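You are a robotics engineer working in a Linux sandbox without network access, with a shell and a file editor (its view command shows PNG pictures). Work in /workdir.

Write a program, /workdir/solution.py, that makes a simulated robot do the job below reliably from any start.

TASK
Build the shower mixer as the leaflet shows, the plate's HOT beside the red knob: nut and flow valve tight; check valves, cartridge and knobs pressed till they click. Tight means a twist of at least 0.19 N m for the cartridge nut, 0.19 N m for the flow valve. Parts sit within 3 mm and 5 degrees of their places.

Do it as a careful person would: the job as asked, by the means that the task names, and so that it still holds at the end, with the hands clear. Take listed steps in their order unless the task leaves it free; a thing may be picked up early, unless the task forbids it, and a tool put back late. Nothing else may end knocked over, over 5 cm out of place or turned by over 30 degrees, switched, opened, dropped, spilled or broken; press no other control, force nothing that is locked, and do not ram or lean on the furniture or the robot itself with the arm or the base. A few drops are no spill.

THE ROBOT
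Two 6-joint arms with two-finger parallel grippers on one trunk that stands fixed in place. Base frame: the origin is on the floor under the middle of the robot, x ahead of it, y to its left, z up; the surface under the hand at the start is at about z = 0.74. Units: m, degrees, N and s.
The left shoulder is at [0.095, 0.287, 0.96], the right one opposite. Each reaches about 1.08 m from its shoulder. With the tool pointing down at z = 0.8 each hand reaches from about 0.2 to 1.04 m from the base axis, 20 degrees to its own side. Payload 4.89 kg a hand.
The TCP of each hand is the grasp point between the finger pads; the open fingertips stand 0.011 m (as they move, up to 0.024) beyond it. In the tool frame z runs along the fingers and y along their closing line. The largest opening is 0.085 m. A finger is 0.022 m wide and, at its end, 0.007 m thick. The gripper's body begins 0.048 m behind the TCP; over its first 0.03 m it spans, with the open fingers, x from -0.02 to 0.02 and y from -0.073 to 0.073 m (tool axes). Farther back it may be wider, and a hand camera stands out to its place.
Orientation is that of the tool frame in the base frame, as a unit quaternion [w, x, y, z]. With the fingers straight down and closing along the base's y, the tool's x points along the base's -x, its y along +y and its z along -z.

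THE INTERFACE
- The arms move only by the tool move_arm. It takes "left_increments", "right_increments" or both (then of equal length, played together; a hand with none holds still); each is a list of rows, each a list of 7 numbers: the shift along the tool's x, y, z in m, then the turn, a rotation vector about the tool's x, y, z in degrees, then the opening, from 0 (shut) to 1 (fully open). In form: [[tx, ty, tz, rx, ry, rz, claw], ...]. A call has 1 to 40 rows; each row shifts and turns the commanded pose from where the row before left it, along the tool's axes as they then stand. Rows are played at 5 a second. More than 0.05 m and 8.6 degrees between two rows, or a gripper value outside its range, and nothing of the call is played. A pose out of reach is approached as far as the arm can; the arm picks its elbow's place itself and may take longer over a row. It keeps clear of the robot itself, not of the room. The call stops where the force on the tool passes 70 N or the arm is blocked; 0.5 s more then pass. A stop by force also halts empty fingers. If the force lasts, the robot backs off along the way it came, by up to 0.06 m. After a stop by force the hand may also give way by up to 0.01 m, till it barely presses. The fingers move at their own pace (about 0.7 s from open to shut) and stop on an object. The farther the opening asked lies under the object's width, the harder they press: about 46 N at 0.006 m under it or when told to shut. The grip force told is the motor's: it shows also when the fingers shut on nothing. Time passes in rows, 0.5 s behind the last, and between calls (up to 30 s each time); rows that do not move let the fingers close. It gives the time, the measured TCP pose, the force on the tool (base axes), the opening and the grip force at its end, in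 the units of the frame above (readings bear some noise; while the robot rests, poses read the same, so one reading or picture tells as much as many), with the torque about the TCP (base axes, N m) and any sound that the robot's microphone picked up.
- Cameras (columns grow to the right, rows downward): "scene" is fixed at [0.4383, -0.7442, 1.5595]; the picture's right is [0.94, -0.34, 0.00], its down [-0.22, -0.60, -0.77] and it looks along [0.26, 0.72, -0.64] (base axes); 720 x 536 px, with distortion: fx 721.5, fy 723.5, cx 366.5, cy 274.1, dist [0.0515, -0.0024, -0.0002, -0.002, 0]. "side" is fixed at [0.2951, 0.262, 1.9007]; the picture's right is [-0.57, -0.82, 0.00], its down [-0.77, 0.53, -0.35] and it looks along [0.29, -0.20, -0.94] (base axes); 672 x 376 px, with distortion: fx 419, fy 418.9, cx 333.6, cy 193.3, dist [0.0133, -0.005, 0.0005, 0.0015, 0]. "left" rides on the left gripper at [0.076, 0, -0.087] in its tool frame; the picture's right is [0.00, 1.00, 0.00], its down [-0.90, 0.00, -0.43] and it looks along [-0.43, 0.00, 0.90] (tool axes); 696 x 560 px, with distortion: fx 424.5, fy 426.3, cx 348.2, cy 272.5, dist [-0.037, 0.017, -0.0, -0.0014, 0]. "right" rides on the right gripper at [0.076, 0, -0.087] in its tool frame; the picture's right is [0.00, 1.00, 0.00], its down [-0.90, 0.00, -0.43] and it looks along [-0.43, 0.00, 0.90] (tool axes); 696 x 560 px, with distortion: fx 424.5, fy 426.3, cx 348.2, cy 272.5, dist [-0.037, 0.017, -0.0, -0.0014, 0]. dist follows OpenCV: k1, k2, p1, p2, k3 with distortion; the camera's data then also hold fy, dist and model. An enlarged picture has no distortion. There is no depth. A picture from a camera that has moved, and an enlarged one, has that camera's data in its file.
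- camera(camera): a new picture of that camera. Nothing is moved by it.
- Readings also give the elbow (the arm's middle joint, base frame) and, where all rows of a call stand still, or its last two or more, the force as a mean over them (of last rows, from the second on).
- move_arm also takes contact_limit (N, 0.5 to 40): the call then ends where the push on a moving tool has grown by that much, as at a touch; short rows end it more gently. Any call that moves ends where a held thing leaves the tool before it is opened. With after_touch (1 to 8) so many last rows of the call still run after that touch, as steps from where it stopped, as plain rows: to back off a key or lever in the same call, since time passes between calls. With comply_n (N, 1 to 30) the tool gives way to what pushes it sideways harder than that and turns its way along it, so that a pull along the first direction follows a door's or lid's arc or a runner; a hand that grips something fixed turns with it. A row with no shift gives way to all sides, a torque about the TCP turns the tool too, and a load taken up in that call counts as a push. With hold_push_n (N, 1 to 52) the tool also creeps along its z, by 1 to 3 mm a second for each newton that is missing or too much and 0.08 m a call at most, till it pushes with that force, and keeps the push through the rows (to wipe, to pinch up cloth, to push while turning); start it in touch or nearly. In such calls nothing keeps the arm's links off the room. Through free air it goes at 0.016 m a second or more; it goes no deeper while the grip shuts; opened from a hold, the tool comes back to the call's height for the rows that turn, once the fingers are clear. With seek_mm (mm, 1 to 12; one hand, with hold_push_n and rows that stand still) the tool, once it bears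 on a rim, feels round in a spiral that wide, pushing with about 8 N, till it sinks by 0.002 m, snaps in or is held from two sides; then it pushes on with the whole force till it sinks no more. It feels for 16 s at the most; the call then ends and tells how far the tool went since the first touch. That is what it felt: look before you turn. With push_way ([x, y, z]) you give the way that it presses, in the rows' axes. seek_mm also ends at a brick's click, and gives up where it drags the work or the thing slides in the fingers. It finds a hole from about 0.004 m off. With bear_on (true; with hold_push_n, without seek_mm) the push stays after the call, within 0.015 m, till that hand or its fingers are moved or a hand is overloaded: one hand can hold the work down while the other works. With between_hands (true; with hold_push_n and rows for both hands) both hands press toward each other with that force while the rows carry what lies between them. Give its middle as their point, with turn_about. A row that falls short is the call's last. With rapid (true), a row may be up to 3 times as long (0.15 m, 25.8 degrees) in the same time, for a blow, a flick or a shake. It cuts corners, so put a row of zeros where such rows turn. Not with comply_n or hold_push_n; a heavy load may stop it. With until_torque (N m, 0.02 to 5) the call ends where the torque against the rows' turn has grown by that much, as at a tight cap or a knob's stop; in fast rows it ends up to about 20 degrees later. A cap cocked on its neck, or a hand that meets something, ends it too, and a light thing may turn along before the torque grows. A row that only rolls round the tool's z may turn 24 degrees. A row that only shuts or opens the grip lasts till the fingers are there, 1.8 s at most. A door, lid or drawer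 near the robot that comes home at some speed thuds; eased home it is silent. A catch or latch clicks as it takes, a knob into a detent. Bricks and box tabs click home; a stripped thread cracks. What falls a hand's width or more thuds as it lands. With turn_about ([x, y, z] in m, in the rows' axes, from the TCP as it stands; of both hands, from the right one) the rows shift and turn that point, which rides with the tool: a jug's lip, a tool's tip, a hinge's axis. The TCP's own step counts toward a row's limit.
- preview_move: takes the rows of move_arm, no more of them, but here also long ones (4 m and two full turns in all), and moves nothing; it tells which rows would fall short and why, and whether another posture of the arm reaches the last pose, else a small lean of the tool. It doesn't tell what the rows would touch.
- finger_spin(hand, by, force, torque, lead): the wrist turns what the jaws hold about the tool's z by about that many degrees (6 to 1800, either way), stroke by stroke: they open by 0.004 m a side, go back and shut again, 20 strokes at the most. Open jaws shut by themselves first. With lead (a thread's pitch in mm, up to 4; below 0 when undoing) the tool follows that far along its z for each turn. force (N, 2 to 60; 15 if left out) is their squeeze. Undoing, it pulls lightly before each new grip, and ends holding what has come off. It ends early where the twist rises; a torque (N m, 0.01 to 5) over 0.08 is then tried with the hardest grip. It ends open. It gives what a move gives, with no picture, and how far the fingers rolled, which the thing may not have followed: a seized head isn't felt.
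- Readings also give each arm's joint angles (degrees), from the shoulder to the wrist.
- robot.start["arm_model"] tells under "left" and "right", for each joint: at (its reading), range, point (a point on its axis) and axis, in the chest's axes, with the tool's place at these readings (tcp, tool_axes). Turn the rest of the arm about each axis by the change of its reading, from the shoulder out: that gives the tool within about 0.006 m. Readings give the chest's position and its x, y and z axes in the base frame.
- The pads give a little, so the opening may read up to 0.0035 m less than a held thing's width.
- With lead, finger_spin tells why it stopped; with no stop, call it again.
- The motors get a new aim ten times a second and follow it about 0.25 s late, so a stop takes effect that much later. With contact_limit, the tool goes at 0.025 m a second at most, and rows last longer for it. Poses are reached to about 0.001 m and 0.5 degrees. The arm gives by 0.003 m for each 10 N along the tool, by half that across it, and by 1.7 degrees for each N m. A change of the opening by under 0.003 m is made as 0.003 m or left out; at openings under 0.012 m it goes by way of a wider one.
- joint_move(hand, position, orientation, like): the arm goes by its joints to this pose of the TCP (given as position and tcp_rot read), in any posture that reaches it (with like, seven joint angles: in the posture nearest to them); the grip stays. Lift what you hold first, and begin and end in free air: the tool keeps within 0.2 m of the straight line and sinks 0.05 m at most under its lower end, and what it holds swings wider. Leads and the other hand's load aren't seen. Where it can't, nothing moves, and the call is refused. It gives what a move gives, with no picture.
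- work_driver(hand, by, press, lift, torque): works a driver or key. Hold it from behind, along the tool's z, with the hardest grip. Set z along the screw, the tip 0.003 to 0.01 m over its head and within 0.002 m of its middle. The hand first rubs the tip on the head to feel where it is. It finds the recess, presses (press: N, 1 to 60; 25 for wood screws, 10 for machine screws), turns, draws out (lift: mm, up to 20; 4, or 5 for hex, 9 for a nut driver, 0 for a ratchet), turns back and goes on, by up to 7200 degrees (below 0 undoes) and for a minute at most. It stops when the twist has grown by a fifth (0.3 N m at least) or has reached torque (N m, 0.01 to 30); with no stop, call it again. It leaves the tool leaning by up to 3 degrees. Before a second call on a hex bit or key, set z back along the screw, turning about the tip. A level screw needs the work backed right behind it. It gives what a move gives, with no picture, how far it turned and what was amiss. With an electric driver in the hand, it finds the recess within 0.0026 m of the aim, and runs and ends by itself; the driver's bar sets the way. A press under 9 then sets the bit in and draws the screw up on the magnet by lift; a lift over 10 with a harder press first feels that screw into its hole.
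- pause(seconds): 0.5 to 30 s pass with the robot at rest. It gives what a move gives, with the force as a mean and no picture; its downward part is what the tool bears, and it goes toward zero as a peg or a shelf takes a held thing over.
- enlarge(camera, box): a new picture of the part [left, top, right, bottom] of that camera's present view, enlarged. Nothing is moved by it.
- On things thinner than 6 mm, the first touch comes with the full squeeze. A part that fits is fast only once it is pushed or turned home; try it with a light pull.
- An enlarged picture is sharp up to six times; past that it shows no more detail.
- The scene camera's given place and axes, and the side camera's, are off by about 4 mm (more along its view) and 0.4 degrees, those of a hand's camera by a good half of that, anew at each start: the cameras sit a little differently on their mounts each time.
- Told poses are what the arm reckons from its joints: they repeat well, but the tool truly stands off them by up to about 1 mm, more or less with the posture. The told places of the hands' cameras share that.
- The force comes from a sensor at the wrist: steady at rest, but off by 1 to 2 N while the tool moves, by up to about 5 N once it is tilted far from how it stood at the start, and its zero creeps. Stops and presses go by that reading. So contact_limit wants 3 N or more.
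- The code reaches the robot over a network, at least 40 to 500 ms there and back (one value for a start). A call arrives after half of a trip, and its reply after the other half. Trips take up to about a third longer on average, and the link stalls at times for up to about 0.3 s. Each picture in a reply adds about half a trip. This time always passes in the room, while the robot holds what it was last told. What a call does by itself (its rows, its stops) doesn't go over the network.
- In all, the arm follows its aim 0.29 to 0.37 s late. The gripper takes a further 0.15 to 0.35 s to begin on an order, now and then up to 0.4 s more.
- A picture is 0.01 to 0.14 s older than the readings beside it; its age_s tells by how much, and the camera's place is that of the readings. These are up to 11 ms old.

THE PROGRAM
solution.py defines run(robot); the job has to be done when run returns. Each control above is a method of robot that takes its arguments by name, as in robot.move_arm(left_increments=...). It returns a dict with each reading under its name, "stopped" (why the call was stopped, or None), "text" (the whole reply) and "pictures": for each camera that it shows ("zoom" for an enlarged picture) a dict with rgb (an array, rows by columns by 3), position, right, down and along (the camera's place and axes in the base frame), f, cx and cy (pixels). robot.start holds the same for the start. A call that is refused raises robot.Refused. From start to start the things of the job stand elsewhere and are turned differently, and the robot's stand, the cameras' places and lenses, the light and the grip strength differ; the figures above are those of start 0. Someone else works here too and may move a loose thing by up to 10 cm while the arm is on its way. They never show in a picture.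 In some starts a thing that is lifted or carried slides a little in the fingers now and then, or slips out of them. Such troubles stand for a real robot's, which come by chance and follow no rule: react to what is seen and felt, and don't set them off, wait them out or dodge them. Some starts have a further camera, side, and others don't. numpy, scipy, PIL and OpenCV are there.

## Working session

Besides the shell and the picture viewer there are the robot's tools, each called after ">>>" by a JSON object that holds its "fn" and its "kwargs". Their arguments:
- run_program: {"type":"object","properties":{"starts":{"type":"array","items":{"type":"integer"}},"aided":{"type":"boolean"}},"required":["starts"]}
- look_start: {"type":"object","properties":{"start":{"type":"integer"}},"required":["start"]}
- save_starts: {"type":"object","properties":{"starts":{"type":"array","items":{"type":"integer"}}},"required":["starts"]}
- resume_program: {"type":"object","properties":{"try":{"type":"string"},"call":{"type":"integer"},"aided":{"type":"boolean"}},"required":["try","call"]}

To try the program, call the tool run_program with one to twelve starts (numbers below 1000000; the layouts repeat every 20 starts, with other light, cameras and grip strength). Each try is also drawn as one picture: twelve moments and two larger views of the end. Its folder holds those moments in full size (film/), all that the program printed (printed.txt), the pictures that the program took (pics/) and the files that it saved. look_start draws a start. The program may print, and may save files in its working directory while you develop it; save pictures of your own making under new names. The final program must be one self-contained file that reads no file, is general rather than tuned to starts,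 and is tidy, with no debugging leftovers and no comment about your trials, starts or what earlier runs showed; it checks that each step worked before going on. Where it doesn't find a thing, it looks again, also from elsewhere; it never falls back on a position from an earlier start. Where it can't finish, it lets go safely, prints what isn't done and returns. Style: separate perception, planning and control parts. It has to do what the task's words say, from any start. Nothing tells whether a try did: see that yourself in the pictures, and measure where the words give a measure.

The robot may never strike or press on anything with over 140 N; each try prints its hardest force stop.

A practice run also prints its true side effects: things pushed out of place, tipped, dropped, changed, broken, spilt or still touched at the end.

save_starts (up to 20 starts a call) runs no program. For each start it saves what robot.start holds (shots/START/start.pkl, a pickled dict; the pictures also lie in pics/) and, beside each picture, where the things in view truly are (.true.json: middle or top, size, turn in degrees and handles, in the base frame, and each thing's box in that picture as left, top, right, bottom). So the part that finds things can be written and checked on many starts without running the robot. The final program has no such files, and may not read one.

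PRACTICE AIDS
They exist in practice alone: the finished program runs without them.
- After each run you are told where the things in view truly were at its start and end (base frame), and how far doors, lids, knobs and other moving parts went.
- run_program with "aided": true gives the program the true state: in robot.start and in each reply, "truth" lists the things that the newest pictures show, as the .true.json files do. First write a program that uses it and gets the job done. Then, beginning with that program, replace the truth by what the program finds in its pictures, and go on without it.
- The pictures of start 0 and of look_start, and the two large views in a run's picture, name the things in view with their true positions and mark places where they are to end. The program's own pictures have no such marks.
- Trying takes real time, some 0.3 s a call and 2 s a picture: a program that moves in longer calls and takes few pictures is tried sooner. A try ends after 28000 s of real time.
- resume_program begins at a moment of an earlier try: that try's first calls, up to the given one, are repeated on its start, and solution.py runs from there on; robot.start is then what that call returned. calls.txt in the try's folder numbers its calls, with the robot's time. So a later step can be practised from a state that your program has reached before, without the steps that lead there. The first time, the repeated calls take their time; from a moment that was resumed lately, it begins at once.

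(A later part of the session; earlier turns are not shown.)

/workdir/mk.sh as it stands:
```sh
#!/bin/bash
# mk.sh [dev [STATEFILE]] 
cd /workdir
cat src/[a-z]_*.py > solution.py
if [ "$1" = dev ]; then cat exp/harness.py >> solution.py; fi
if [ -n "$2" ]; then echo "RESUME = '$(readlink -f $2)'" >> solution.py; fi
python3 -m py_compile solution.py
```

```bash
cd /workdir && sed -n 1708,2100p solution.py; cat exp/harness.py
```

```text
# ======================================================================================
# Control: the job
# ======================================================================================

SIDES = {"left": 1, "right": -1}
TIGHT = 0.3
PRESS_FORCES = (12, 22, 32, 42, 52)
HANDLINGS = 16


class Job:
    """Finds the things and fits the parts one by one, checking each step and trying anew after a setback."""

    def __init__(self, robot):
        readings = dict(robot.start)
        chest = Pose(robot.start["chest position"], orthonormal(np.array(robot.start["chest axes"], float).T))
        self.arms = {side: Arm(robot, side, readings) for side in SIDES}
        self.scene = Scene()
        self.planner = Planner(self.scene, {side: Kinematics(robot.start["arm_model"][side], chest) for side in SIDES})
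        self.working = None
        self.failed_grasps, self.setbacks, self.tightened = [], collections.Counter(), False

    def build(self):
        self.get_to_know_the_table()
        for part in self.scene.parts:
            self.fit(part)
            print(f"{part.name}: fitted")

    # ---- moving about ----

    @staticmethod
    def parking(side):
        return Pose([0.4, 0.62 * SIDES[side], TABLE + 0.36], TOOL_DOWN)

    def use(self, side):
        """Gives an arm, once the other is out of its way."""
        if self.working not in (None, side):
            self.park()
        self.working = side
        return self.arms[side]

    def reluctance(self, side):
        """The cost of choosing an arm: for changing over to it, for its camera's glare and for its setbacks."""
        return 0.4 * (side != self.working) + 1.5 * self.arms[side].camera.glare + 0.3 * self.setbacks[side]

    def park(self):
        if self.working is not None:
            self.travel(self.arms[self.working], self.parking(self.working))
            self.working = None

    def travel(self, arm, goal):
        """Brings the tool to the goal or, if things are near it or a part is carried, to a free pose above it."""
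        route = self.planner.route(arm.side, arm.pose, goal, arm.load)
        if route is None:
            raise Setback("no way leads there")
        if not arm.load and arm.opening < WIDEST:
            arm.move(route[:1])
            arm.opening = WIDEST
        arm.move(route, CARRYING if arm.load else FAST)

    def tour(self, target, distance, count, sides=tuple(SIDES)):
        """Yields an arm at each of so many viewpoints of the target, each as unlike the earlier ones as can be."""
        options = {side: self.planner.viewpoints(side, target, distance) for side in sides}
        side = min(sides, key=lambda side: self.reluctance(side) - min(len(options[side]), 12) / 2
                   if options[side] else np.inf)
        poses, taken = options[side], []
        while poses and len(taken) < count:
            pose = max(poses, key=lambda pose: min((pose.gap(other)[1] for other in taken), default=0))
            poses.remove(pose)
            arm = self.use(side)
            if self.planner.route(side, arm.pose, pose):
                self.travel(arm, pose)
                taken.append(pose)
                yield arm

    # ---- looking ----

    def survey(self, turned):
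        """Views of all of the table within reach, from above everything on it."""
        views = []
        for side, sign in SIDES.items():
            arm = self.use(side)
            for x, y, pitch in ((0.38, 0.48, 17), (0.63, 0.48, 33), (0.63, 0.16, 33), (0.38, 0.16, 17)):
                pose = looking_at(np.array([x, sign * y, TABLE + 0.44]), 0.0, -sign * turned, pitch)
                if self.scene.body is None:
                    arm.move([pose])
                else:
                    self.travel(arm, pose)
                views.append(arm.look())
            arm.move([self.parking(side)])
            self.working = None
        return views

    def get_to_know_the_table(self):
        for side, arm in self.arms.items():
            arm.opening = WIDEST
            arm.move([arm.pose.raised(max(0.0, self.parking(side).p[2] - arm.pose.p[2])), self.parking(side)])
        views = []
        for turned in (0, 35):
            views += self.survey(turned)
            for arm in self.arms.values():
                learn_table_tint(arm.camera, [view for view in views if view.camera is arm.camera])
            evidence = [Evidence(view) for view in views]
            if self.scene.find_fixtures(evidence):
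                break
        else:
            raise Failure("the mixer's body is not in sight")
        self.scene.find_parts(evidence)
        nearer, farther = sorted(SIDES, key=lambda side: SIDES[side] * self.scene.body.p[1], reverse=True)
        bodies = {side: self.calibrate(side) for side in (farther, nearer)}
        self.scene.body = Pose([*bodies[nearer].p[:2], TABLE], bodies[nearer].R)
        for side, body in bodies.items():
            self.arms[side].camera.offset = self.scene.body.p - body.p
        self.scene.find_leaflet(evidence)
        self.scene.find_parts(evidence)

    def calibrate(self, side):
        """Looks at the body from unlike directions to learn a camera's mounting; gives the body's pose."""
        scene, views, fits = self.scene, [], []
        middle = scene.body.apply(BODY.middle)
        freedoms = shifts(4 * MM, EX, EY, EZ) + turns(2, EZ) + turns(0.5, EX, EY)
        for arm in self.tour(middle, 0.27, 12, [side]):
            view = arm.look(middle, 0.19)
            fit, quality = fit_shape(view, BODY, scene.body, freedoms)
            if quality > FITTED_QUALITY:
                if not views and not blue_toward_origin(view, fit):
                    scene.body, fit = (pose @ Pose(R=turn(EZ, 180)) for pose in (scene.body, fit))
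                views.append(view)
                fits.append(fit)
            if len(views) == 4:
                break
        if len(views) < 2:
            raise Failure(f"the {side} camera gets no good view of the body")
        return calibrate(self.arms[side].camera, views, fits)

    def hunt(self, part):
        """Looks for a part around where it last was, then all over the table and on the body."""
        if part.last_seen is not None and self.examine(part, part.last_seen):
            return
        for turned in (0, 35):
            evidence = [Evidence(view) for view in self.survey(turned)]
            self.scene.find_parts(evidence)
            if self.visit(part, self.scene.candidates(evidence, part)) or self.examine(part, self.scene.body.p):
                return
        raise Failure(f"the {part.name} is nowhere in sight")

    def examine(self, part, near):
        """Looks around a place from several sides; tells whether the part was found, on the table or off it."""
        scene, target = self.scene, np.array([*near[:2], TABLE + 0.02])
        evidence = [Evidence(arm.look()) for arm in self.tour(target, 0.3, 3)]
        if not evidence:
            return False
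        scene.review(evidence[0], but=part)
        on_table = scene.candidates(evidence, part, target, 0.3)
        return self.visit(part, on_table + scene.perches(evidence, part, target, 0.15))

    def visit(self, part, poses):
        """Goes to look at the places of some rough poses, in their order; tells whether the part was found at one."""
        return any(self.verify(arm, part, group) for group in by_place(part.shape, poses)
                   for arm in self.tour(group[0].apply(part.shape.middle), 0.2 + part.shape.radius, 2))

    def verify(self, arm, part, poses):
        """Sets the part's pose by an enlarged view of the place of some rough ones; tells whether it is there."""
        view = arm.look(poses[0].apply(part.shape.middle), 2.4 * part.shape.radius)
        part.place(self.scene.identify(view, part, poses))
        return part.pose is not None

    def look_closely(self, arm, part):
        """Brings the part's pose, and its neighbours', up to date from where the hand is."""
        evidence = Evidence(arm.look())
        poses = [part.pose] + self.scene.candidates([evidence], part, part.last_seen, 0.13)
        if not any(self.verify(arm, part, group) for group in by_place(part.shape, poses)[:2]):
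            raise Setback("it is not where it was")
        self.scene.review(evidence, but=part)

    @staticmethod
    def look_at_load(arm):
        """Brings the pose of the part in the hand up to date; tells whether it was seen."""
        load, shape = arm.load, arm.load.part.shape
        view = arm.look((arm.pose @ load.pose).apply(shape.middle), 2.3 * shape.radius)
        seen = fit_in_hand(view, load.part, arm.pose, load.pose)
        load.pose = seen or load.pose
        return seen is not None

    def looks_seated(self, arm, part):
        """Whether the part shows on its seat, from where the hand is or else from other sides."""
        middle = self.scene.seat(part).apply(part.shape.middle)
        arm.open(WIDEST)
        return any(self.scene.seated(arm.look(middle, 0.18), part)
                   for arm in itertools.chain([arm], self.tour(middle, 0.22, 2)))

    # ---- handling ----

    def fit(self, part):
        """Handles the part, as often as it takes, till it is fitted."""
        self.failed_grasps, self.setbacks, self.tightened = [], collections.Counter(), False
        for arm in self.arms.values():
            arm.clicked = False
        for _ in range(HANDLINGS):
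            try:
                self.handle(part)
            except Setback as setback:
                print(f"{part.name}: {setback}")
                self.setbacks[self.working] += 1
                self.back_off(part)
            if part.fitted:
                return
        raise Failure(f"the {part.name} could not be fitted")

    def handle(self, part):
        """Takes the part and fits it, or puts it down in a way that brings it nearer to that."""
        if part.pose is None:
            self.hunt(part)
            if not (part.clicks or part.lead) and self.scene.entered(part):
                part.fitted = self.looks_seated(self.arms[self.working], part)
                return
        plan = self.approach(part)
        arm, on_thread = self.arms[plan.side], part.lead and self.scene.entered(part)
        self.take(arm, part, plan, unscrewing=on_thread and self.tightened)
        if on_thread and arm.feel(arm.pose.raised(8 * MM), CREEPING) > 2 * MM:
            self.fasten(arm, plan, plan.grasp)
        elif plan.fits:
            self.fasten(arm, plan, self.insert(arm, plan))
        else:
            self.put_down(arm, plan)

    def back_off(self, part):
        """Frees the working hand after a setback and lifts it clear."""
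        if self.working is None:
            return
        arm = self.arms[self.working]
        part.fitted = part.clicks and arm.clicked
        for _ in range(3):
            with contextlib.suppress(Setback):
                if arm.load and not part.fitted:
                    arm.wait(4)
                    self.set_aside(arm)
                break
        if arm.opening == 0 and part.pose is None:
            part.last_seen = arm.pose.p
        with contextlib.suppress(Setback):
            if arm.opening == 0 and arm.width > 4 * MM:
                arm.open(min(arm.width + 0.01, WIDEST))
            arm.rise(np.clip(TABLE + 0.27 - arm.pose.p[2], 0.0, 0.06))

    def approach(self, part):
        """Plans the part's next handling and brings the hand over it, planning anew from a close look."""
        def bias(plan):
            angle = self.arms[plan.side].pose.gap(plan.grasp)[1]
            failures = sum(np.all(np.less(plan.grasp.gap(grasp), (0.015, 20))) for grasp in self.failed_grasps)
            return self.reluctance(plan.side) + 2 * failures + (0.8 * ramp(angle, 0, 25) if looks else 0)

        for looks in range(4):
            plan = self.planner.plan(part, {side: arm.pose for side, arm in self.arms.items()}, bias)
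            if plan is None:
                part.pose = None
                raise Setback("no grasp is free")
            arm = self.use(plan.side)
            shift = np.linalg.norm((arm.pose.p - plan.grasp.p)[:2])
            if looks and shift < 0.012 and arm.pose.gap(plan.grasp)[1] < 12:
                return plan
            self.failed_grasps.append(plan.grasp)
            self.travel(arm, plan.grasp.raised(LOOK_HEIGHT))
            self.failed_grasps.pop()
            if looks < 3:
                self.look_closely(arm, part)
        return plan

    def take(self, arm, part, plan, unscrewing):
        """Grips the part as planned, the pads coming down in their own plane."""
        self.failed_grasps.append(plan.grasp)
        grip, closing = plan.grip, plan.grasp.R[:, 1]
        upward = EZ - closing[2] * closing
        arm.open(plan.opening)
        arm.move([plan.grasp.shifted(upward / upward[2] * (arm.pose.p[2] - plan.grasp.p[2]))], CARRYING)
        if arm.feel(plan.grasp) > 2.5 * MM:
            raise Setback("the fingers met something on their way down")
        held = arm.pose.inverse() @ part.pose
        if unscrewing:
            arm.spin(-1440, part.lead, 2 * TIGHT)
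        part.pose = None
        widths = [grip.width] + [other.width for other in part.grips if grip not in part.grips]
        arm.grasp(min(widths) * MM, grip.width * MM)
        self.failed_grasps.pop()
        aside = held.apply(np.array([0, grip.y, (grip.low + grip.high) / 2]) * MM)[1]
        arm.load = Load(part, held.shifted(-aside * EY), arm.width)

    def put_down(self, arm, plan):
        load, goal = arm.load, plan.goal
        self.travel(arm, load.tool_for(goal))
        arm.feel(load.tool_for(goal).raised(0.012))
        self.look_at_load(arm)
        arm.feel(load.tool_for(goal).raised(0.008))
        arm.feel(load.tool_for(goal).raised(-0.006), CREEPING)
        position = (arm.pose @ load.pose).p
        arm.open(plan.opening)
        load.part.place(Pose([*position[:2], goal.p[2]], goal.R))
        arm.rise(0.03)

    def set_aside(self, arm):
        """Lowers a part onto a free patch of the table, with room for however it may hang in the fingers."""
        part, lowest = arm.load.part, (arm.pose @ arm.load.pose).raised(-0.04)
        arm.load.pose = arm.pose.inverse() @ lowest
        middle = lowest.apply(part.shape.middle)
        for spot in self.planner.free_spots(part, arm.side, middle, Relief(self.scene.things())):
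            goal = arm.pose.shifted((spot - middle) * [1, 1, 0])
            if self.planner.route(arm.side, arm.pose, goal, arm.load):
                self.travel(arm, goal)
                break
        arm.feel(arm.pose.raised(TABLE - arm.pose.p[2]))

    def insert(self, arm, plan):
        """Brings the held part into its seat; gives the tool's pose in line with the seat."""
        load, part = arm.load, arm.load.part
        rise = (part.clear - part.seat[2]) * MM
        planned = load.tool_for(plan.goal)
        self.travel(arm, planned)
        for _ in range(4):
            arm.feel(load.tool_for(plan.goal).raised(rise + 0.009))
            if not self.look_at_load(arm) or load.tool_for(plan.goal).gap(planned)[1] > 10:
                break
            view = arm.look(self.scene.body.apply(BODY.middle), 0.18)
            shift = self.scene.body_shift(view, [(part.shape, arm.pose @ load.pose)])
            seated = shift @ load.tool_for(plan.goal)
            arm.feel(seated.raised(rise + 0.003))
            if self.engage(arm, seated, pushing=plan.grip.y == 0):
                return shift @ planned
            arm.move([arm.pose.raised(seated.p[2] + rise + 0.005 - arm.pose.p[2])], SLOW)
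        raise Setback("it will not go in as it is held")

    @staticmethod
    def engage(arm, seated, pushing):
        """Lowers the part by feel, pushing and seeking if it may; tells whether it has found its way in."""
        def inside():
            return arm.pose.p[2] - seated.p[2] < arm.load.part.engaged * MM

        arm.feel(seated.raised(-3 * MM), CREEPING)
        for _ in range(4):
            before = arm.pose.p[2]
            if not inside():
                arm.wait(6, hold_push_n=7 if pushing else 2)
            if before - arm.pose.p[2] < 1.5 * MM:
                break
        if pushing and not inside():
            arm.wait(5, hold_push_n=10, seek_mm=3)
            arm.wait(8, hold_push_n=7)
        return inside()

    def fasten(self, arm, plan, centred):
        """Makes a part fast that has found its way in, lets go and checks the outcome."""
        part = arm.load.part
        arm.push(PRESS_FORCES if part.clicks else [6])
        pose = arm.pose @ arm.load.pose
        arm.open((plan.grip.width + 12) * MM)
        part.place(pose)
        if part.lead:
            self.tightened = True
            arm.feel(centred.raised(arm.pose.p[2] - centred.p[2]))
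            if not any(arm.spin(720, part.lead, TIGHT) for _ in range(4)):
                raise Setback("it does not get tight")
        if part.clicks and not (arm.clicked or self.press_with_fingertips(arm, part, centred)):
            raise Setback("it does not click")
        arm.rise(LOOK_HEIGHT)
        if not (part.clicks or self.looks_seated(arm, part)):
            raise Setback("it is not down on its seat")
        part.fitted = True

    def press_with_fingertips(self, arm, part, centred):
        """Presses the part's top with the shut fingers; tells whether it clicked."""
        top = Pose(self.scene.seat(part).apply(2 * part.shape.middle), centred.R).raised(fingertip(0.0))
        arm.rise(top.p[2] + 0.035 - arm.pose.p[2])
        arm.open(0.0)
        arm.move([top.raised(0.035)], CARRYING)
        arm.feel(top.raised(-2 * MM))
        return arm.push(PRESS_FORCES)


def run(robot):
    job = Job(robot)
    try:
        job.build()
    except (Failure, Setback) as reason:
        print(f"giving up, since {reason}; not fitted:", ", ".join(part.name for part in job.scene.loose()))
    try:
        job.park()
    except Setback as setback:
        print(f"the hand could not be parked: {setback}")


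# ---------------- development harness ----------------
import time, pickle, sys, os, traceback
np.set_printoptions(precision=1, suppress=True, linewidth=250)
_LOG = open('log.txt', 'w')
_S = dict(n=0, t=0.0, pic=0, truth=None, t0=time.time())
RESUME = None
def log(*a):
    _LOG.write(' '.join(str(x) for x in a) + '\n'); _LOG.flush()
_print = print
def print(*a):
    log('>>>', *a)
    if not (a[0].endswith((': dropped', ': fitted')) or a[0].startswith('TEST')) or a[0].startswith('black knob'): _print(f"[{_S['n']}]", *a)
def pp(p):
    return 'None' if p is None else f"{p.p*1e3} y{bearing(p.axis) if 5 < p.tilt < 175 else wrapped(p.yaw):.0f} t{p.tilt:.1f}"
class Logged:
    def __init__(self, robot):
        self._r, self.start, self.Refused = robot, robot.start, robot.Refused
    def __getattr__(self, name):
        f = getattr(self._r, name)
        def call(**k):
            fr = sys._getframe(2); who = []
            while fr and len(who) < 3:
                if fr.f_code.co_name not in ('play', 'follow', 'move', 'call', '_dropping_travel', '<genexpr>', '<listcomp>'): who.append(fr.f_code.co_name)
                fr = fr.f_back
            _S['n'] += 1
            r = f(**k)
            _S['t'] = r.get('time', _S['t'])
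            if 'truth' in r: _S['truth'] = r['truth']
            side = k.get('hand') or k.get('camera') or ('left' if 'left_increments' in k else 'right')
            if name in ('camera', 'enlarge'):
                return r
            opts = {a: (len(v) if a.endswith('increments') else v) for a, v in k.items() if a != 'hand'}
            opts = ' '.join(f"{a.split('_')[-1][:4]}={v}" for a, v in opts.items())
            extra = [l for l in r['text'].splitlines() if l.startswith('heard') or 'rolled' in l or 'seek' in l or 'felt' in l]
            w, x, y, z = r[side + '_tcp_rot']; P = Pose(r[side + '_position'], Rotation.from_quat([x, y, z, w]).as_matrix())
            st = (r['stopped'] or '').replace('the force on the tool changed by as much as was asked', 'touch').replace('stopped in row', '@')[:110]
            log(f"{_S['n']} {_S['t']:.0f}s {side[0]} {'<'.join(who)} {opts} p{P.p*1e3} y{wrapped(P.yaw):.0f} t{180-P.tilt:.0f} F{np.array(r[side+'_wrist_force'])} w{r[side+'_width']*1e3:.1f} {st} {extra or ''}")
            return r
        return call
_fit_shape = fit_shape
_trials = []
def fit_shape(view, shape, pose, freedoms, others=()):
    out, q = _fit_shape(view, shape, pose, freedoms, others)
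    who = sys._getframe(1).f_code.co_name
    if who == 'identify': _trials.append((q, (view, shape, pose, out, q, others, who)))
    elif not (who == 'review' and q > FITTED_QUALITY): _show(view, shape, pose, out, q, others, who)
    return out, q
_identify = Scene.identify
def _logged_identify(self, view, part, poses):
    _trials.clear(); r = _identify(self, view, part, poses)
    best = next((t for _, t in _trials if t[3] is r), None) or max(_trials, key=lambda t: t[0])[1]
    _show(*best, more=' '.join(f"{q*100:.0f}" for q, _ in _trials) + ('' if r else ' NONE'))
    return r
Scene.identify = _logged_identify
def _show(view, shape, pose, out, q, others, who, more=''):
    _S['pic'] += 1
    im = np.ascontiguousarray(view.rgb[:, :, ::-1]).copy()
    s = EdgeSamples(view, shape, out, shifts(1e-3, EX), others)
    if s.count:
        fine = max(1.0, 0.12 * MM * view.pixels_per_metre(out.apply(shape.middle)))
        g, c = nearest_edges(view, s, fine)
        for p, rr, ww in zip(s.uv, g, c):
            cv2.circle(im, tuple(np.round(p * 8).astype(int)), 9, (0, 255, 0) if abs(rr) < fine and ww > .3 else (255, 0, 255), -1, cv2.LINE_AA, 3)
    name = f"f{_S['n']:04d}_{_S['pic']:03d}_{who}"
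    cv2.putText(im, f"{name} q{q:.2f}", (4, 18), 0, 0.6, (0, 255, 255), 2)
    cv2.imwrite(name + '.jpg', im, [cv2.IMWRITE_JPEG_QUALITY, 85])
    mid = out.apply(shape.middle); tr = ''
    if _S['truth'] and who in ('identify', 'fit_in_hand', 'seated'):
        t = min(_S['truth'], key=lambda t: np.linalg.norm(mid - t['centre']))
        tr = f"truth {t['name']} d{(mid - t['centre'])*1e3} y{t['yaw']} t{t['tilt']}"
    log(f"   fit {name} q{q:.2f} {pp(out)} moved{(mid - pose.apply(shape.middle))*1e3} {pose.gap(out)[1]:.1f}deg {tr} {more}")
_examine = Job.examine
def _logged_examine(self, part, near):
    _save_state(self, 'exam'); n = _S['n']; t = time.process_time()
    r = _examine(self, part, near)
    log(f"   EXAMINE {n} {part.name} near {near*1e3} -> {pp(part.pose)} table={r and rests_on_table(part, part.pose)} cpu{time.process_time()-t:.0f}")
    return r
Job.examine = _logged_examine
DROPS = None
_travel = Job.travel
_dropped = collections.Counter()
def _dropping_travel(self, arm, goal):
    if DROPS and arm.load and sys._getframe(1).f_code.co_name == 'insert':
        rng = _S.setdefault('rng', np.random.default_rng(int(np.asarray(_S['start']['pictures']['left']['rgb']).sum()) + DROPS))
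        k0 = _S.setdefault('k0', max(0, rng.integers(-2, 8)))
        part = arm.load.part
        if self.scene.parts.index(part) >= k0 and _dropped[part.name] < 1:
            _dropped[part.name] += 1
            route = self.planner.route(arm.side, arm.pose, goal, arm.load)
            near = [k for k, p in enumerate(route) if self.scene.over_body(p.p, 0.01)]
            k = rng.choice(near + near[-1:])
            stop = route[k].shifted(rng.uniform(0, 1) ** 2 * (route[max(k - 1, 0)].p - route[k].p))
            arm.move(route[:k] + [stop], CARRYING)
            print(f"TEST DROP {part.name} at {self.scene.body.local((stop @ arm.load.pose).p)*1e3}")
            arm.opening = arm.width + 0.008; arm.wait(3); arm.opening = 0.0; arm.load = None
            arm.opening = arm.width; arm.rise(0.06); arm.open(0.0)
            raise Setback("dropped")
    return _travel(self, arm, goal)
Job.travel = _dropping_travel
_look = Arm.look
def _saving_look(self, target=None, size=None):
    v = _look(self, target, size)
    pickle.dump(dict(told=(v.told.p, v.told.R), focal=v.focal, centre=v.centre, dist=v.dist, side=self.side,
                     png=cv2.imencode('.jpg', v.rgb, [cv2.IMWRITE_JPEG_QUALITY, 97])[1], truth=_S['truth'],
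                     cam=(self.camera.correction.p, self.camera.correction.R, self.camera.offset, self.camera.table_tint),
                     occ=[(p.p, p.R, lo, hi) for p, lo, hi in v.occluders]), open(f"v{_S['n']:04d}.pkl", 'wb'))
    return v
Arm.look = _saving_look
_plan = Planner.plan
def _logged_plan(self, part, *a, **k):
    t = time.process_time(); p = _plan(self, part, *a, **k)
    log(f"   plan {part.name} at {pp(part.pose)}:", None if p is None else f"{p.side} cost{p.cost:.1f} fits={p.fits} grip{p.grip.width} grasp {p.grasp.p*1e3} y{wrapped(p.grasp.yaw):.0f} t{180-p.grasp.tilt:.0f} goal {pp(p.goal)}", f"cpu{time.process_time()-t:.1f}")
    return p
Planner.plan = _logged_plan
def _pk(p): return None if p is None else (p.p, p.R)
def _up(p): return None if p is None else Pose(*p)
def _save_state(self, kind):
    sc = self.scene
    pickle.dump(dict(outline=sc.outline, body=_pk(sc.body), leaflet=_pk(sc.leaflet), working=self.working,
                     parts=[(_pk(q.pose), q.last_seen, q.fitted) for q in sc.parts], start={k: v for k, v in _S['start'].items() if k != 'truth'},
                     cams={s: (_pk(a.camera.correction), a.camera.offset, a.camera.table_tint, a.opening) for s, a in self.arms.items()},
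                     dropped=dict(_dropped),
                     readings={k: v for k, v in self.arms['left'].readings.items() if k.startswith(('left_', 'right_'))}),
                open(f"{kind}{_S['n']:04d}.pkl", 'wb'))
_fit = Job.fit
def _saving_fit(self, part):
    if part.fitted: return
    _save_state(self, 'state')
    log(f"=== {part.name} call {_S['n']} real {time.time()-_S['t0']:.0f} cpu {time.process_time():.0f}")
    return _fit(self, part)
Job.fit = _saving_fit
_know = Job.get_to_know_the_table
def _resumed_know(self):
    if RESUME is None:
        _know(self)
        sc = self.scene
        log('body', pp(sc.body), 'leaflet', pp(sc.leaflet), {s: (a.camera.offset * 1e3, a.camera.correction.p * 1e3) for s, a in self.arms.items()})
        for q in sc.parts: log('  ', q.name, pp(q.pose))
        return
    d, sc = _S['state'], self.scene
    sc.outline, sc.body, sc.leaflet, self.working = d['outline'], _up(d['body']), _up(d['leaflet']), d['working']
    for q, (p, ls, f) in zip(sc.parts, d['parts']): q.pose, q.last_seen, q.fitted = _up(p), ls, f
    for s, (c, o, t, op) in d['cams'].items():
        a = self.arms[s]; a.camera.correction, a.camera.offset, a.camera.table_tint, a.opening = _up(c), o, t, op
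    self.arms['left'].readings.update(d['readings']); _dropped.update(d.get('dropped', {})); _S['k0'] = 0
Job.get_to_know_the_table = _resumed_know
_run = run
def run(robot):
    r = Logged(robot)
    if RESUME:
        _S['state'] = pickle.load(open(RESUME, 'rb')); r.start = _S['state']['start']; _S['n'] = int(RESUME[-8:-4])
    _S['start'] = r.start
    try:
        _run(r)
    except Exception:
        log(traceback.format_exc()); raise
    log(f"end real {time.time()-_S['t0']:.0f} cpu {time.process_time():.0f}")
```

```bash
cd /workdir && cp -r src old/src_021 && ./mk.sh dev && tail -3 solution.py
```

```text
    except Exception:
        log(traceback.format_exc()); raise
    log(f"end real {time.time()-_S['t0']:.0f} cpu {time.process_time():.0f}")
```

>>> {"fn": "run_program", "kwargs": {"starts": [36,104,127]}}

```text
start 36: the program ran to its end; ended at 641 s after 316 calls; force stops 0; side effects: none; picture: runs/031_start36/film.png
truly, at the start (base frame, m): trim sleeve middle [0.593, 0.166, 0.769], turned 106.0 degrees; trim sleeve middle [0.784, 0.389, 0.769], turned 86.0 degrees; cover plate middle [0.955, -0.028, 0.747], turned -72.0 degrees; red check valve middle [0.628, 0.335, 0.747], turned -175.0 degrees; blue check valve middle [0.683, 0.079, 0.747], turned -67.0 degrees; thermostat cartridge middle [0.68, 0.391, 0.753], turned -104.0 degrees; cartridge nut middle [0.73, 0.561, 0.751], turned 5.0 degrees; flow valve middle [0.841, -0.005, 0.773], turned -80.0 degrees; temperature knob middle [0.801, 0.493, 0.757], turned 39.0 degrees; flow knob middle [0.77, 0.013, 0.757], turned -44.0 degrees
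truly, at the end (base frame, m): trim sleeve middle [0.593, 0.166, 0.769], turned 106.0 degrees; trim sleeve middle [0.784, 0.389, 0.769], turned 86.0 degrees; cover plate middle [0.955, -0.028, 0.747], turned -72.0 degrees; red check valve middle [0.628, 0.335, 0.747], turned -175.0 degrees; blue check valve middle [0.619, 0.02, 0.747], turned 149.0 degrees; thermostat cartridge middle [0.68, 0.391, 0.753], turned -104.0 degrees; cartridge nut middle [0.73, 0.561, 0.751], turned 5.0 degrees; flow valve middle [0.841, -0.005, 0.773], turned -80.0 degrees; temperature knob middle [0.801, 0.493, 0.757], turned 39.0 degrees; flow knob middle [0.77, 0.013, 0.757], turned -44.0 degrees
[313] giving up, since the blue check valve could not be fitted; not fitted: blue check valve, red check valve, cartridge, cartridge nut, flow valve, cartridge's sleeve, flow valve's sleeve, cover plate, red knob, black knob

start 104: the program ran to its end; ended at 1196 s after 348 calls; force stops 0; side effects: none; picture: runs/031_start104/film.png
truly, at the start (base frame, m): trim sleeve middle [0.956, 0.345, 0.769], turned 150.0 degrees; trim sleeve middle [0.649, 0.213, 0.769], turned 178.0 degrees; cover plate middle [0.897, -0.375, 0.747], turned -160.0 degrees; red check valve middle [0.631, 0.059, 0.747], turned 53.0 degrees; blue check valve middle [0.574, -0.149, 0.747], turned 16.0 degrees; thermostat cartridge middle [0.628, -0.081, 0.753], turned 109.0 degrees; cartridge nut middle [0.643, 0.312, 0.751], turned -43.0 degrees; flow valve middle [0.839, -0.177, 0.773], turned -94.0 degrees; temperature knob middle [0.923, 0.258, 0.757], turned 2.0 degrees; flow knob middle [0.718, -0.246, 0.757], turned -147.0 degrees
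truly, at the end (base frame, m): trim sleeve middle [0.779, 0.046, 0.809], turned 155.0 degrees; trim sleeve middle [0.777, -0.05, 0.809], turned 173.0 degrees; cover plate middle [0.778, -0.002, 0.821], turned -91.0 degrees; red check valve middle [0.795, -0.003, 0.792], turned -49.0 degrees; blue check valve middle [0.761, -0.002, 0.792], turned -68.0 degrees; thermostat cartridge middle [0.779, 0.045, 0.816], turned -119.0 degrees; cartridge nut middle [0.779, 0.045, 0.807], turned -133.0 degrees; flow valve middle [0.777, -0.05, 0.819], turned -89.0 degrees; temperature knob middle [0.78, 0.045, 0.853], turned 20.0 degrees; flow knob middle [0.777, -0.05, 0.853], turned -169.0 degrees
[50] blue check valve: the fingers closed to 0 mm instead of 13 mm
[345] black knob: fitted

start 127: the program ran to its end; ended at 1580 s after 536 calls; force stops 0; side effects: none; picture: runs/031_start127/film.png
truly, at the start (base frame, m): trim sleeve middle [0.909, 0.189, 0.769], turned 162.0 degrees; trim sleeve middle [0.655, 0.432, 0.769], turned -28.0 degrees; cover plate middle [0.975, -0.229, 0.747], turned 97.0 degrees; red check valve middle [0.663, 0.216, 0.747], turned 48.0 degrees; blue check valve middle [0.637, 0.07, 0.747], turned -33.0 degrees; thermostat cartridge middle [0.89, 0.039, 0.753], turned -125.0 degrees; cartridge nut middle [0.543, 0.19, 0.751], turned 135.0 degrees; flow valve middle [0.839, -0.077, 0.759], turned -121.0 degrees; temperature knob middle [0.825, 0.365, 0.757], turned 152.0 degrees; flow knob middle [0.827, -0.22, 0.757], turned -79.0 degrees
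truly, at the end (base frame, m): trim sleeve middle [0.795, 0.138, 0.809], turned 175.0 degrees; trim sleeve middle [0.799, 0.042, 0.809], turned -55.0 degrees; cover plate middle [0.796, 0.09, 0.821], turned -87.0 degrees; red check valve middle [0.814, 0.09, 0.792], turned 65.0 degrees; blue check valve middle [0.78, 0.089, 0.792], turned -88.0 degrees; thermostat cartridge middle [0.795, 0.137, 0.816], turned 129.0 degrees; cartridge nut middle [0.795, 0.137, 0.807], turned 110.0 degrees; flow valve middle [0.799, 0.041, 0.819], turned -87.0 degrees; temperature knob middle [0.795, 0.137, 0.853], turned 160.0 degrees; flow knob middle [0.799, 0.041, 0.853], turned -65.0 degrees
[173] cartridge: it will not go in as it is held
[196] cartridge: the fingers closed to 0 mm instead of 26 mm
[240] cartridge: it slipped out of the fingers
[429] cover plate: it slid in the fingers
[449] cover plate: it slid in the fingers
[533] black knob: fitted
```

```bash
cd /workdir && grep -E "plan |fit f|===|body" runs/031_start36/log.txt | cut -c1-230 | head -70
```

```text
   fit f0023_001_calibrate q0.89 [797.  197.5 742.7] y7 t0.2 moved[-1.6 -2.2  2.7] 0.6deg  
   fit f0025_002_calibrate q0.86 [796.5 198.4 742.8] y7 t0.2 moved[-1.9 -1.3  2.8] 0.6deg  
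   fit f0027_003_calibrate q0.89 [798.2 198.  743.5] y7 t0.2 moved[-0.5 -1.7  3.5] 0.6deg  
   fit f0029_004_calibrate q0.86 [797.9 197.5 743. ] y7 t0.2 moved[-0.8 -2.3  3. ] 0.6deg  
   fit f0033_005_calibrate q0.87 [799.  200.2 742.9] y7 t0.1 moved[0.4 0.3 2.9] 0.4deg  
   fit f0035_006_calibrate q0.89 [797.5 198.1 742.5] y7 t0.1 moved[-1.1 -1.8  2.5] 0.4deg  
   fit f0037_007_calibrate q0.82 [800.  200.6 741.5] y7 t0.1 moved[1.4 0.7 1.5] 0.4deg  
   fit f0039_008_calibrate q0.88 [799.8 199.  743.2] y7 t0.2 moved[ 1.2 -1.   3.2] 0.4deg  
body [799.1 199.4 740. ] y7 t0.0 leaflet [930.5 351.  740.5] y9 t27.0 {'left': (array([ 0. ,  0. , -0.3]), array([-0.9, -0.8,  2.5])), 'right': (array([ 1.8,  0.3, -0.6]), array([ 1.3, -1.5,  2.4]))}
=== blue check valve call 39 real 177 cpu 43
   plan blue check valve at [687.6  68.7 746.7] y109 t90.0: right cost10.3 fits=False grip13.4 grasp [683.8  79.6 767.3] y109 t0 goal [614.3  10.  746.7] y60 t90.0 cpu0.8
   fit f0045_009_identify q0.83 [687.8  69.1 746.7] y113 t90.0 moved[-0.5  0.1  0. ] 3.5deg  83 54 82 54 54 82 33 36 36 33
   plan blue check valve at [687.8  69.1 746.7] y113 t90.0: right cost10.3 fits=False grip13.4 grasp [683.3  79.7 767.3] y113 t0 goal [614.3  10.  746.7] y60 t90.0 cpu0.7
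   fit f0053_010_fit_in_hand q0.71 [612.2  10.6 758.3] y60 t90.0 moved[-1.9  0.1  0.2] 0.4deg  
   plan blue check valve at [614.3  10.6 746.7] y60 t90.0: right cost10.0 fits=False grip13.4 grasp [620.   20.6 767.3] y60 t0 goal [614.3  10.  746.7] y60 t90.0 cpu0.7
   fit f0062_011_identify q0.80 [616.1  10.  746.7] y59 t90.0 moved[0.1 0.5 0. ] 0.2deg  80 52 80 52 30 31 32 30
   plan blue check valve at [616.1  10.  746.7] y59 t90.0: right cost10.0 fits=False grip13.4 grasp [622.   19.9 767.3] y59 t0 goal [614.3  10.  746.7] y60 t90.0 cpu0.7
   fit f0070_012_fit_in_hand q0.68 [613.3  10.4 758.7] y60 t89.8 moved[-1.3  0.5 -0.2] 0.4deg  
   plan blue check valve at [613.9  10.1 746.7] y60 t90.0: right cost10.0 fits=False grip13.4 grasp [619.7  20.1 767.3] y60 t0 goal [614.3  10.  746.7] y60 t90.0 cpu0.8
   fit f0079_013_identify q0.80 [615.6   9.2 746.7] y59 t90.0 moved[-0.1  0.3  0. ] 1.3deg  80 52 80 52 29 28 31 27
   plan blue check valve at [615.6   9.2 746.7] y59 t90.0: right cost10.0 fits=False grip13.4 grasp [621.4  19.1 767.3] y59 t0 goal [614.3  10.  746.7] y60 t90.0 cpu0.8
   fit f0087_014_fit_in_hand q0.67 [613.   10.3 759.8] y60 t90.0 moved[-1.   0.7  1.4] 0.6deg  
   plan blue check valve at [613.9  10.2 746.7] y60 t90.0: right cost10.0 fits=False grip13.4 grasp [619.6  20.2 767.3] y60 t0 goal [614.3  10.  746.7] y60 t90.0 cpu0.8
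   fit f0096_015_identify q0.81 [612.5  11.2 746.7] y59 t90.0 moved[-0.   0.7  0. ] 1.3deg  81 52 81 52 31 32 32 28
   plan blue check valve at [612.5  11.2 746.7] y59 t90.0: right cost10.0 fits=False grip13.4 grasp [618.4  21.1 767.3] y59 t0 goal [614.3  10.  746.7] y60 t90.0 cpu0.8
   fit f0104_016_fit_in_hand q0.73 [613.4  10.1 759.1] y60 t90.3 moved[-1.3  0.1  0.2] 0.3deg  
   plan blue check valve at [614.4  10.4 746.7] y60 t90.0: right cost10.0 fits=False grip13.4 grasp [620.1  20.3 767.3] y60 t0 goal [614.3  10.  746.7] y60 t90.0 cpu0.8
   fit f0113_017_identify q0.81 [612.9  11.3 746.7] y60 t90.0 moved[-1.4  0.9  0. ] 0.4deg  81 53 81 53 29 31 31 29
   plan blue check valve at [612.9  11.3 746.7] y60 t90.0: right cost10.0 fits=False grip13.4 grasp [618.8  21.3 767.3] y60 t0 goal [614.3  10.  746.7] y60 t90.0 cpu0.8
   fit f0121_018_fit_in_hand q0.72 [613.3  10.8 759.2] y60 t90.0 moved[-0.9  0.8  0.2] 0.2deg  
   plan blue check valve at [614.5  10.3 746.7] y60 t90.0: right cost10.0 fits=False grip13.4 grasp [620.2  20.3 767.3] y60 t0 goal [614.3  10.  746.7] y60 t90.0 cpu0.8
   fit f0130_019_identify q0.81 [616.1   9.8 746.7] y60 t90.0 moved[0.1 0.2 0. ] 0.8deg  81 53 81 53 29 33 33 30
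   plan blue check valve at [616.1   9.8 746.7] y60 t90.0: right cost10.0 fits=False grip13.4 grasp [621.9  19.7 767.3] y60 t0 goal [614.3  10.  746.7] y60 t90.0 cpu0.8
   fit f0138_020_fit_in_hand q0.73 [613.5  10.4 759.5] y60 t90.3 moved[-1.2  0.6  0.3] 0.4deg  
   plan blue check valve at [614.4  10.4 746.7] y60 t90.0: right cost10.0 fits=False grip13.4 grasp [620.2  20.4 767.3] y60 t0 goal [614.3  10.  746.7] y60 t90.0 cpu0.8
   fit f0147_021_identify q0.82 [615.   10.3 746.7] y59 t90.0 moved[ 0.6 -0.2  0. ] 0.6deg  82 53 82 53 28 30 28 27
   plan blue check valve at [615.   10.3 746.7] y59 t90.0: right cost10.0 fits=False grip13.4 grasp [620.8  20.2 767.3] y59 t0 goal [614.3  10.  746.7] y60 t90.0 cpu0.8
   fit f0155_022_fit_in_hand q0.66 [613.   10.1 758.9] y61 t90.3 moved[-1.3  0.7  0.2] 0.4deg  
   plan blue check valve at [614.   10.2 746.7] y60 t90.0: right cost10.0 fits=False grip13.4 grasp [619.8  20.1 767.3] y60 t0 goal [614.3  10.  746.7] y60 t90.0 cpu0.8
   fit f0164_023_identify q0.79 [614.2  10.1 746.7] y59 t90.0 moved[ 0.4 -0.2  0. ] 1.0deg  79 51 79 51 26 27 27 28
   plan blue check valve at [614.2  10.1 746.7] y59 t90.0: right cost10.0 fits=False grip13.4 grasp [620.2  19.9 767.3] y59 t0 goal [614.3  10.  746.7] y60 t90.0 cpu0.8
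   fit f0172_024_fit_in_hand q0.69 [613.1  10.8 758.8] y60 t90.4 moved[-1.   0.4  0.2] 0.5deg  
   plan blue check valve at [614.1  10.2 746.7] y60 t90.0: right cost10.0 fits=False grip13.4 grasp [619.9  20.2 767.3] y60 t0 goal [614.3  10.  746.7] y60 t90.0 cpu0.9
   fit f0181_025_identify q0.82 [614.4  10.1 746.7] y59 t90.0 moved[ 0.5 -0.2  0. ] 1.1deg  82 53 82 53 30 32 32 29
   plan blue check valve at [614.4  10.1 746.7] y59 t90.0: right cost10.0 fits=False grip13.4 grasp [620.4  20.  767.3] y59 t0 goal [614.3  10.  746.7] y60 t90.0 cpu0.8
   fit f0189_026_fit_in_hand q0.72 [612.7  10.4 759.5] y60 t90.1 moved[-1.3  0.4  0.2] 0.1deg  
   plan blue check valve at [614.1  10.3 746.7] y60 t90.0: right cost10.0 fits=False grip13.4 grasp [619.9  20.3 767.3] y60 t0 goal [614.3  10.  746.7] y60 t90.0 cpu0.8
   fit f0198_027_identify q0.81 [614.3  10.5 746.7] y59 t90.0 moved[0.2 0.3 0. ] 0.0deg  81 53 81 53 30 31 32 30
   plan blue check valve at [614.3  10.5 746.7] y59 t90.0: right cost10.0 fits=False grip13.4 grasp [620.2  20.4 767.3] y59 t0 goal [614.3  10.  746.7] y60 t90.0 cpu0.8
   fit f0206_028_fit_in_hand q0.71 [613.2  10.2 758.4] y60 t90.0 moved[-1.2  0.8  0.1] 0.2deg  
   plan blue check valve at [614.   10.3 746.7] y60 t90.0: right cost10.0 fits=False grip13.4 grasp [619.8  20.3 767.3] y60 t0 goal [614.3  10.  746.7] y60 t90.0 cpu0.8
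   fit f0215_029_identify q0.81 [614.6  10.  746.7] y59 t90.0 moved[ 0.7 -0.4  0. ] 0.9deg  81 53 81 53 28 32 30 29
   plan blue check valve at [614.6  10.  746.7] y59 t90.0: right cost10.0 fits=False grip13.4 grasp [620.5  19.9 767.3] y59 t0 goal [614.3  10.  746.7] y60 t90.0 cpu0.8
   fit f0223_030_fit_in_hand q0.71 [613.   10.2 759. ] y60 t89.8 moved[-1.1  0.8 -0.2] 0.3deg  
   plan blue check valve at [614.7  10.1 746.7] y60 t90.0: right cost10.0 fits=False grip13.4 grasp [620.5  20.1 767.3] y60 t0 goal [614.3  10.  746.7] y60 t90.0 cpu0.7
   fit f0232_031_identify q0.81 [615.   10.3 746.7] y59 t90.0 moved[0.4 0.1 0. ] 0.7deg  81 53 81 53 28 31 31 28
   plan blue check valve at [615.   10.3 746.7] y59 t90.0: right cost10.0 fits=False grip13.4 grasp [620.9  20.2 767.3] y59 t0 goal [614.3  10.  746.7] y60 t90.0 cpu0.9
   fit f0240_032_fit_in_hand q0.70 [613.7  10.7 758.7] y60 t89.9 moved[-1.3  0.5  0.1] 0.4deg  
   plan blue check valve at [613.7  10.1 746.7] y60 t90.0: right cost10.0 fits=False grip13.4 grasp [619.4  20.  767.3] y60 t0 goal [614.3  10.  746.7] y60 t90.0 cpu0.8
   fit f0249_033_identify q0.82 [615.3   9.5 746.7] y59 t90.0 moved[0.1 0.3 0. ] 0.1deg  82 53 82 53 32 30 29 27
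   plan blue check valve at [615.3   9.5 746.7] y59 t90.0: right cost10.0 fits=False grip13.4 grasp [621.1  19.4 767.3] y59 t0 goal [614.3  10.  746.7] y60 t90.0 cpu0.8
   fit f0257_034_fit_in_hand q0.75 [613.5  11.  759.8] y61 t90.0 moved[-1.2  0.7  0.3] 0.3deg  
   plan blue check valve at [614.4  10.1 746.7] y60 t90.0: right cost10.0 fits=False grip13.4 grasp [620.1  20.  767.3] y60 t0 goal [614.3  10.  746.7] y60 t90.0 cpu0.8
   fit f0266_035_identify q0.82 [614.8  10.2 746.7] y59 t90.0 moved[0.6 0.  0. ] 0.9deg  82 53 82 53 27 29 30 28
   plan blue check valve at [614.8  10.2 746.7] y59 t90.0: right cost10.0 fits=False grip13.4 grasp [620.7  20.  767.3] y59 t0 goal [614.3  10.  746.7] y60 t90.0 cpu0.8
   fit f0274_036_fit_in_hand q0.60 [613.2  10.4 760.4] y60 t89.6 moved[-0.7  0.5  1.5] 0.8deg  
   plan blue check valve at [614.5   9.9 746.7] y60 t90.0: right cost10.0 fits=False grip13.4 grasp [620.3  19.9 767.3] y60 t0 goal [614.3  10.  746.7] y60 t90.0 cpu0.8
   fit f0283_037_identify q0.82 [613.1  10.8 746.7] y60 t90.0 moved[-1.5  0.8  0. ] 0.1deg  82 53 82 53 30 32 32 29
   plan blue check valve at [613.1  10.8 746.7] y60 t90.0: right cost10.0 fits=False grip13.4 grasp [618.8  20.7 767.3] y60 t0 goal [614.3  10.  746.7] y60 t90.0 cpu0.8
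   fit f0291_038_fit_in_hand q0.72 [613.2  10.8 759.4] y61 t90.2 moved[-0.9  0.7  0.3] 0.7deg  
```

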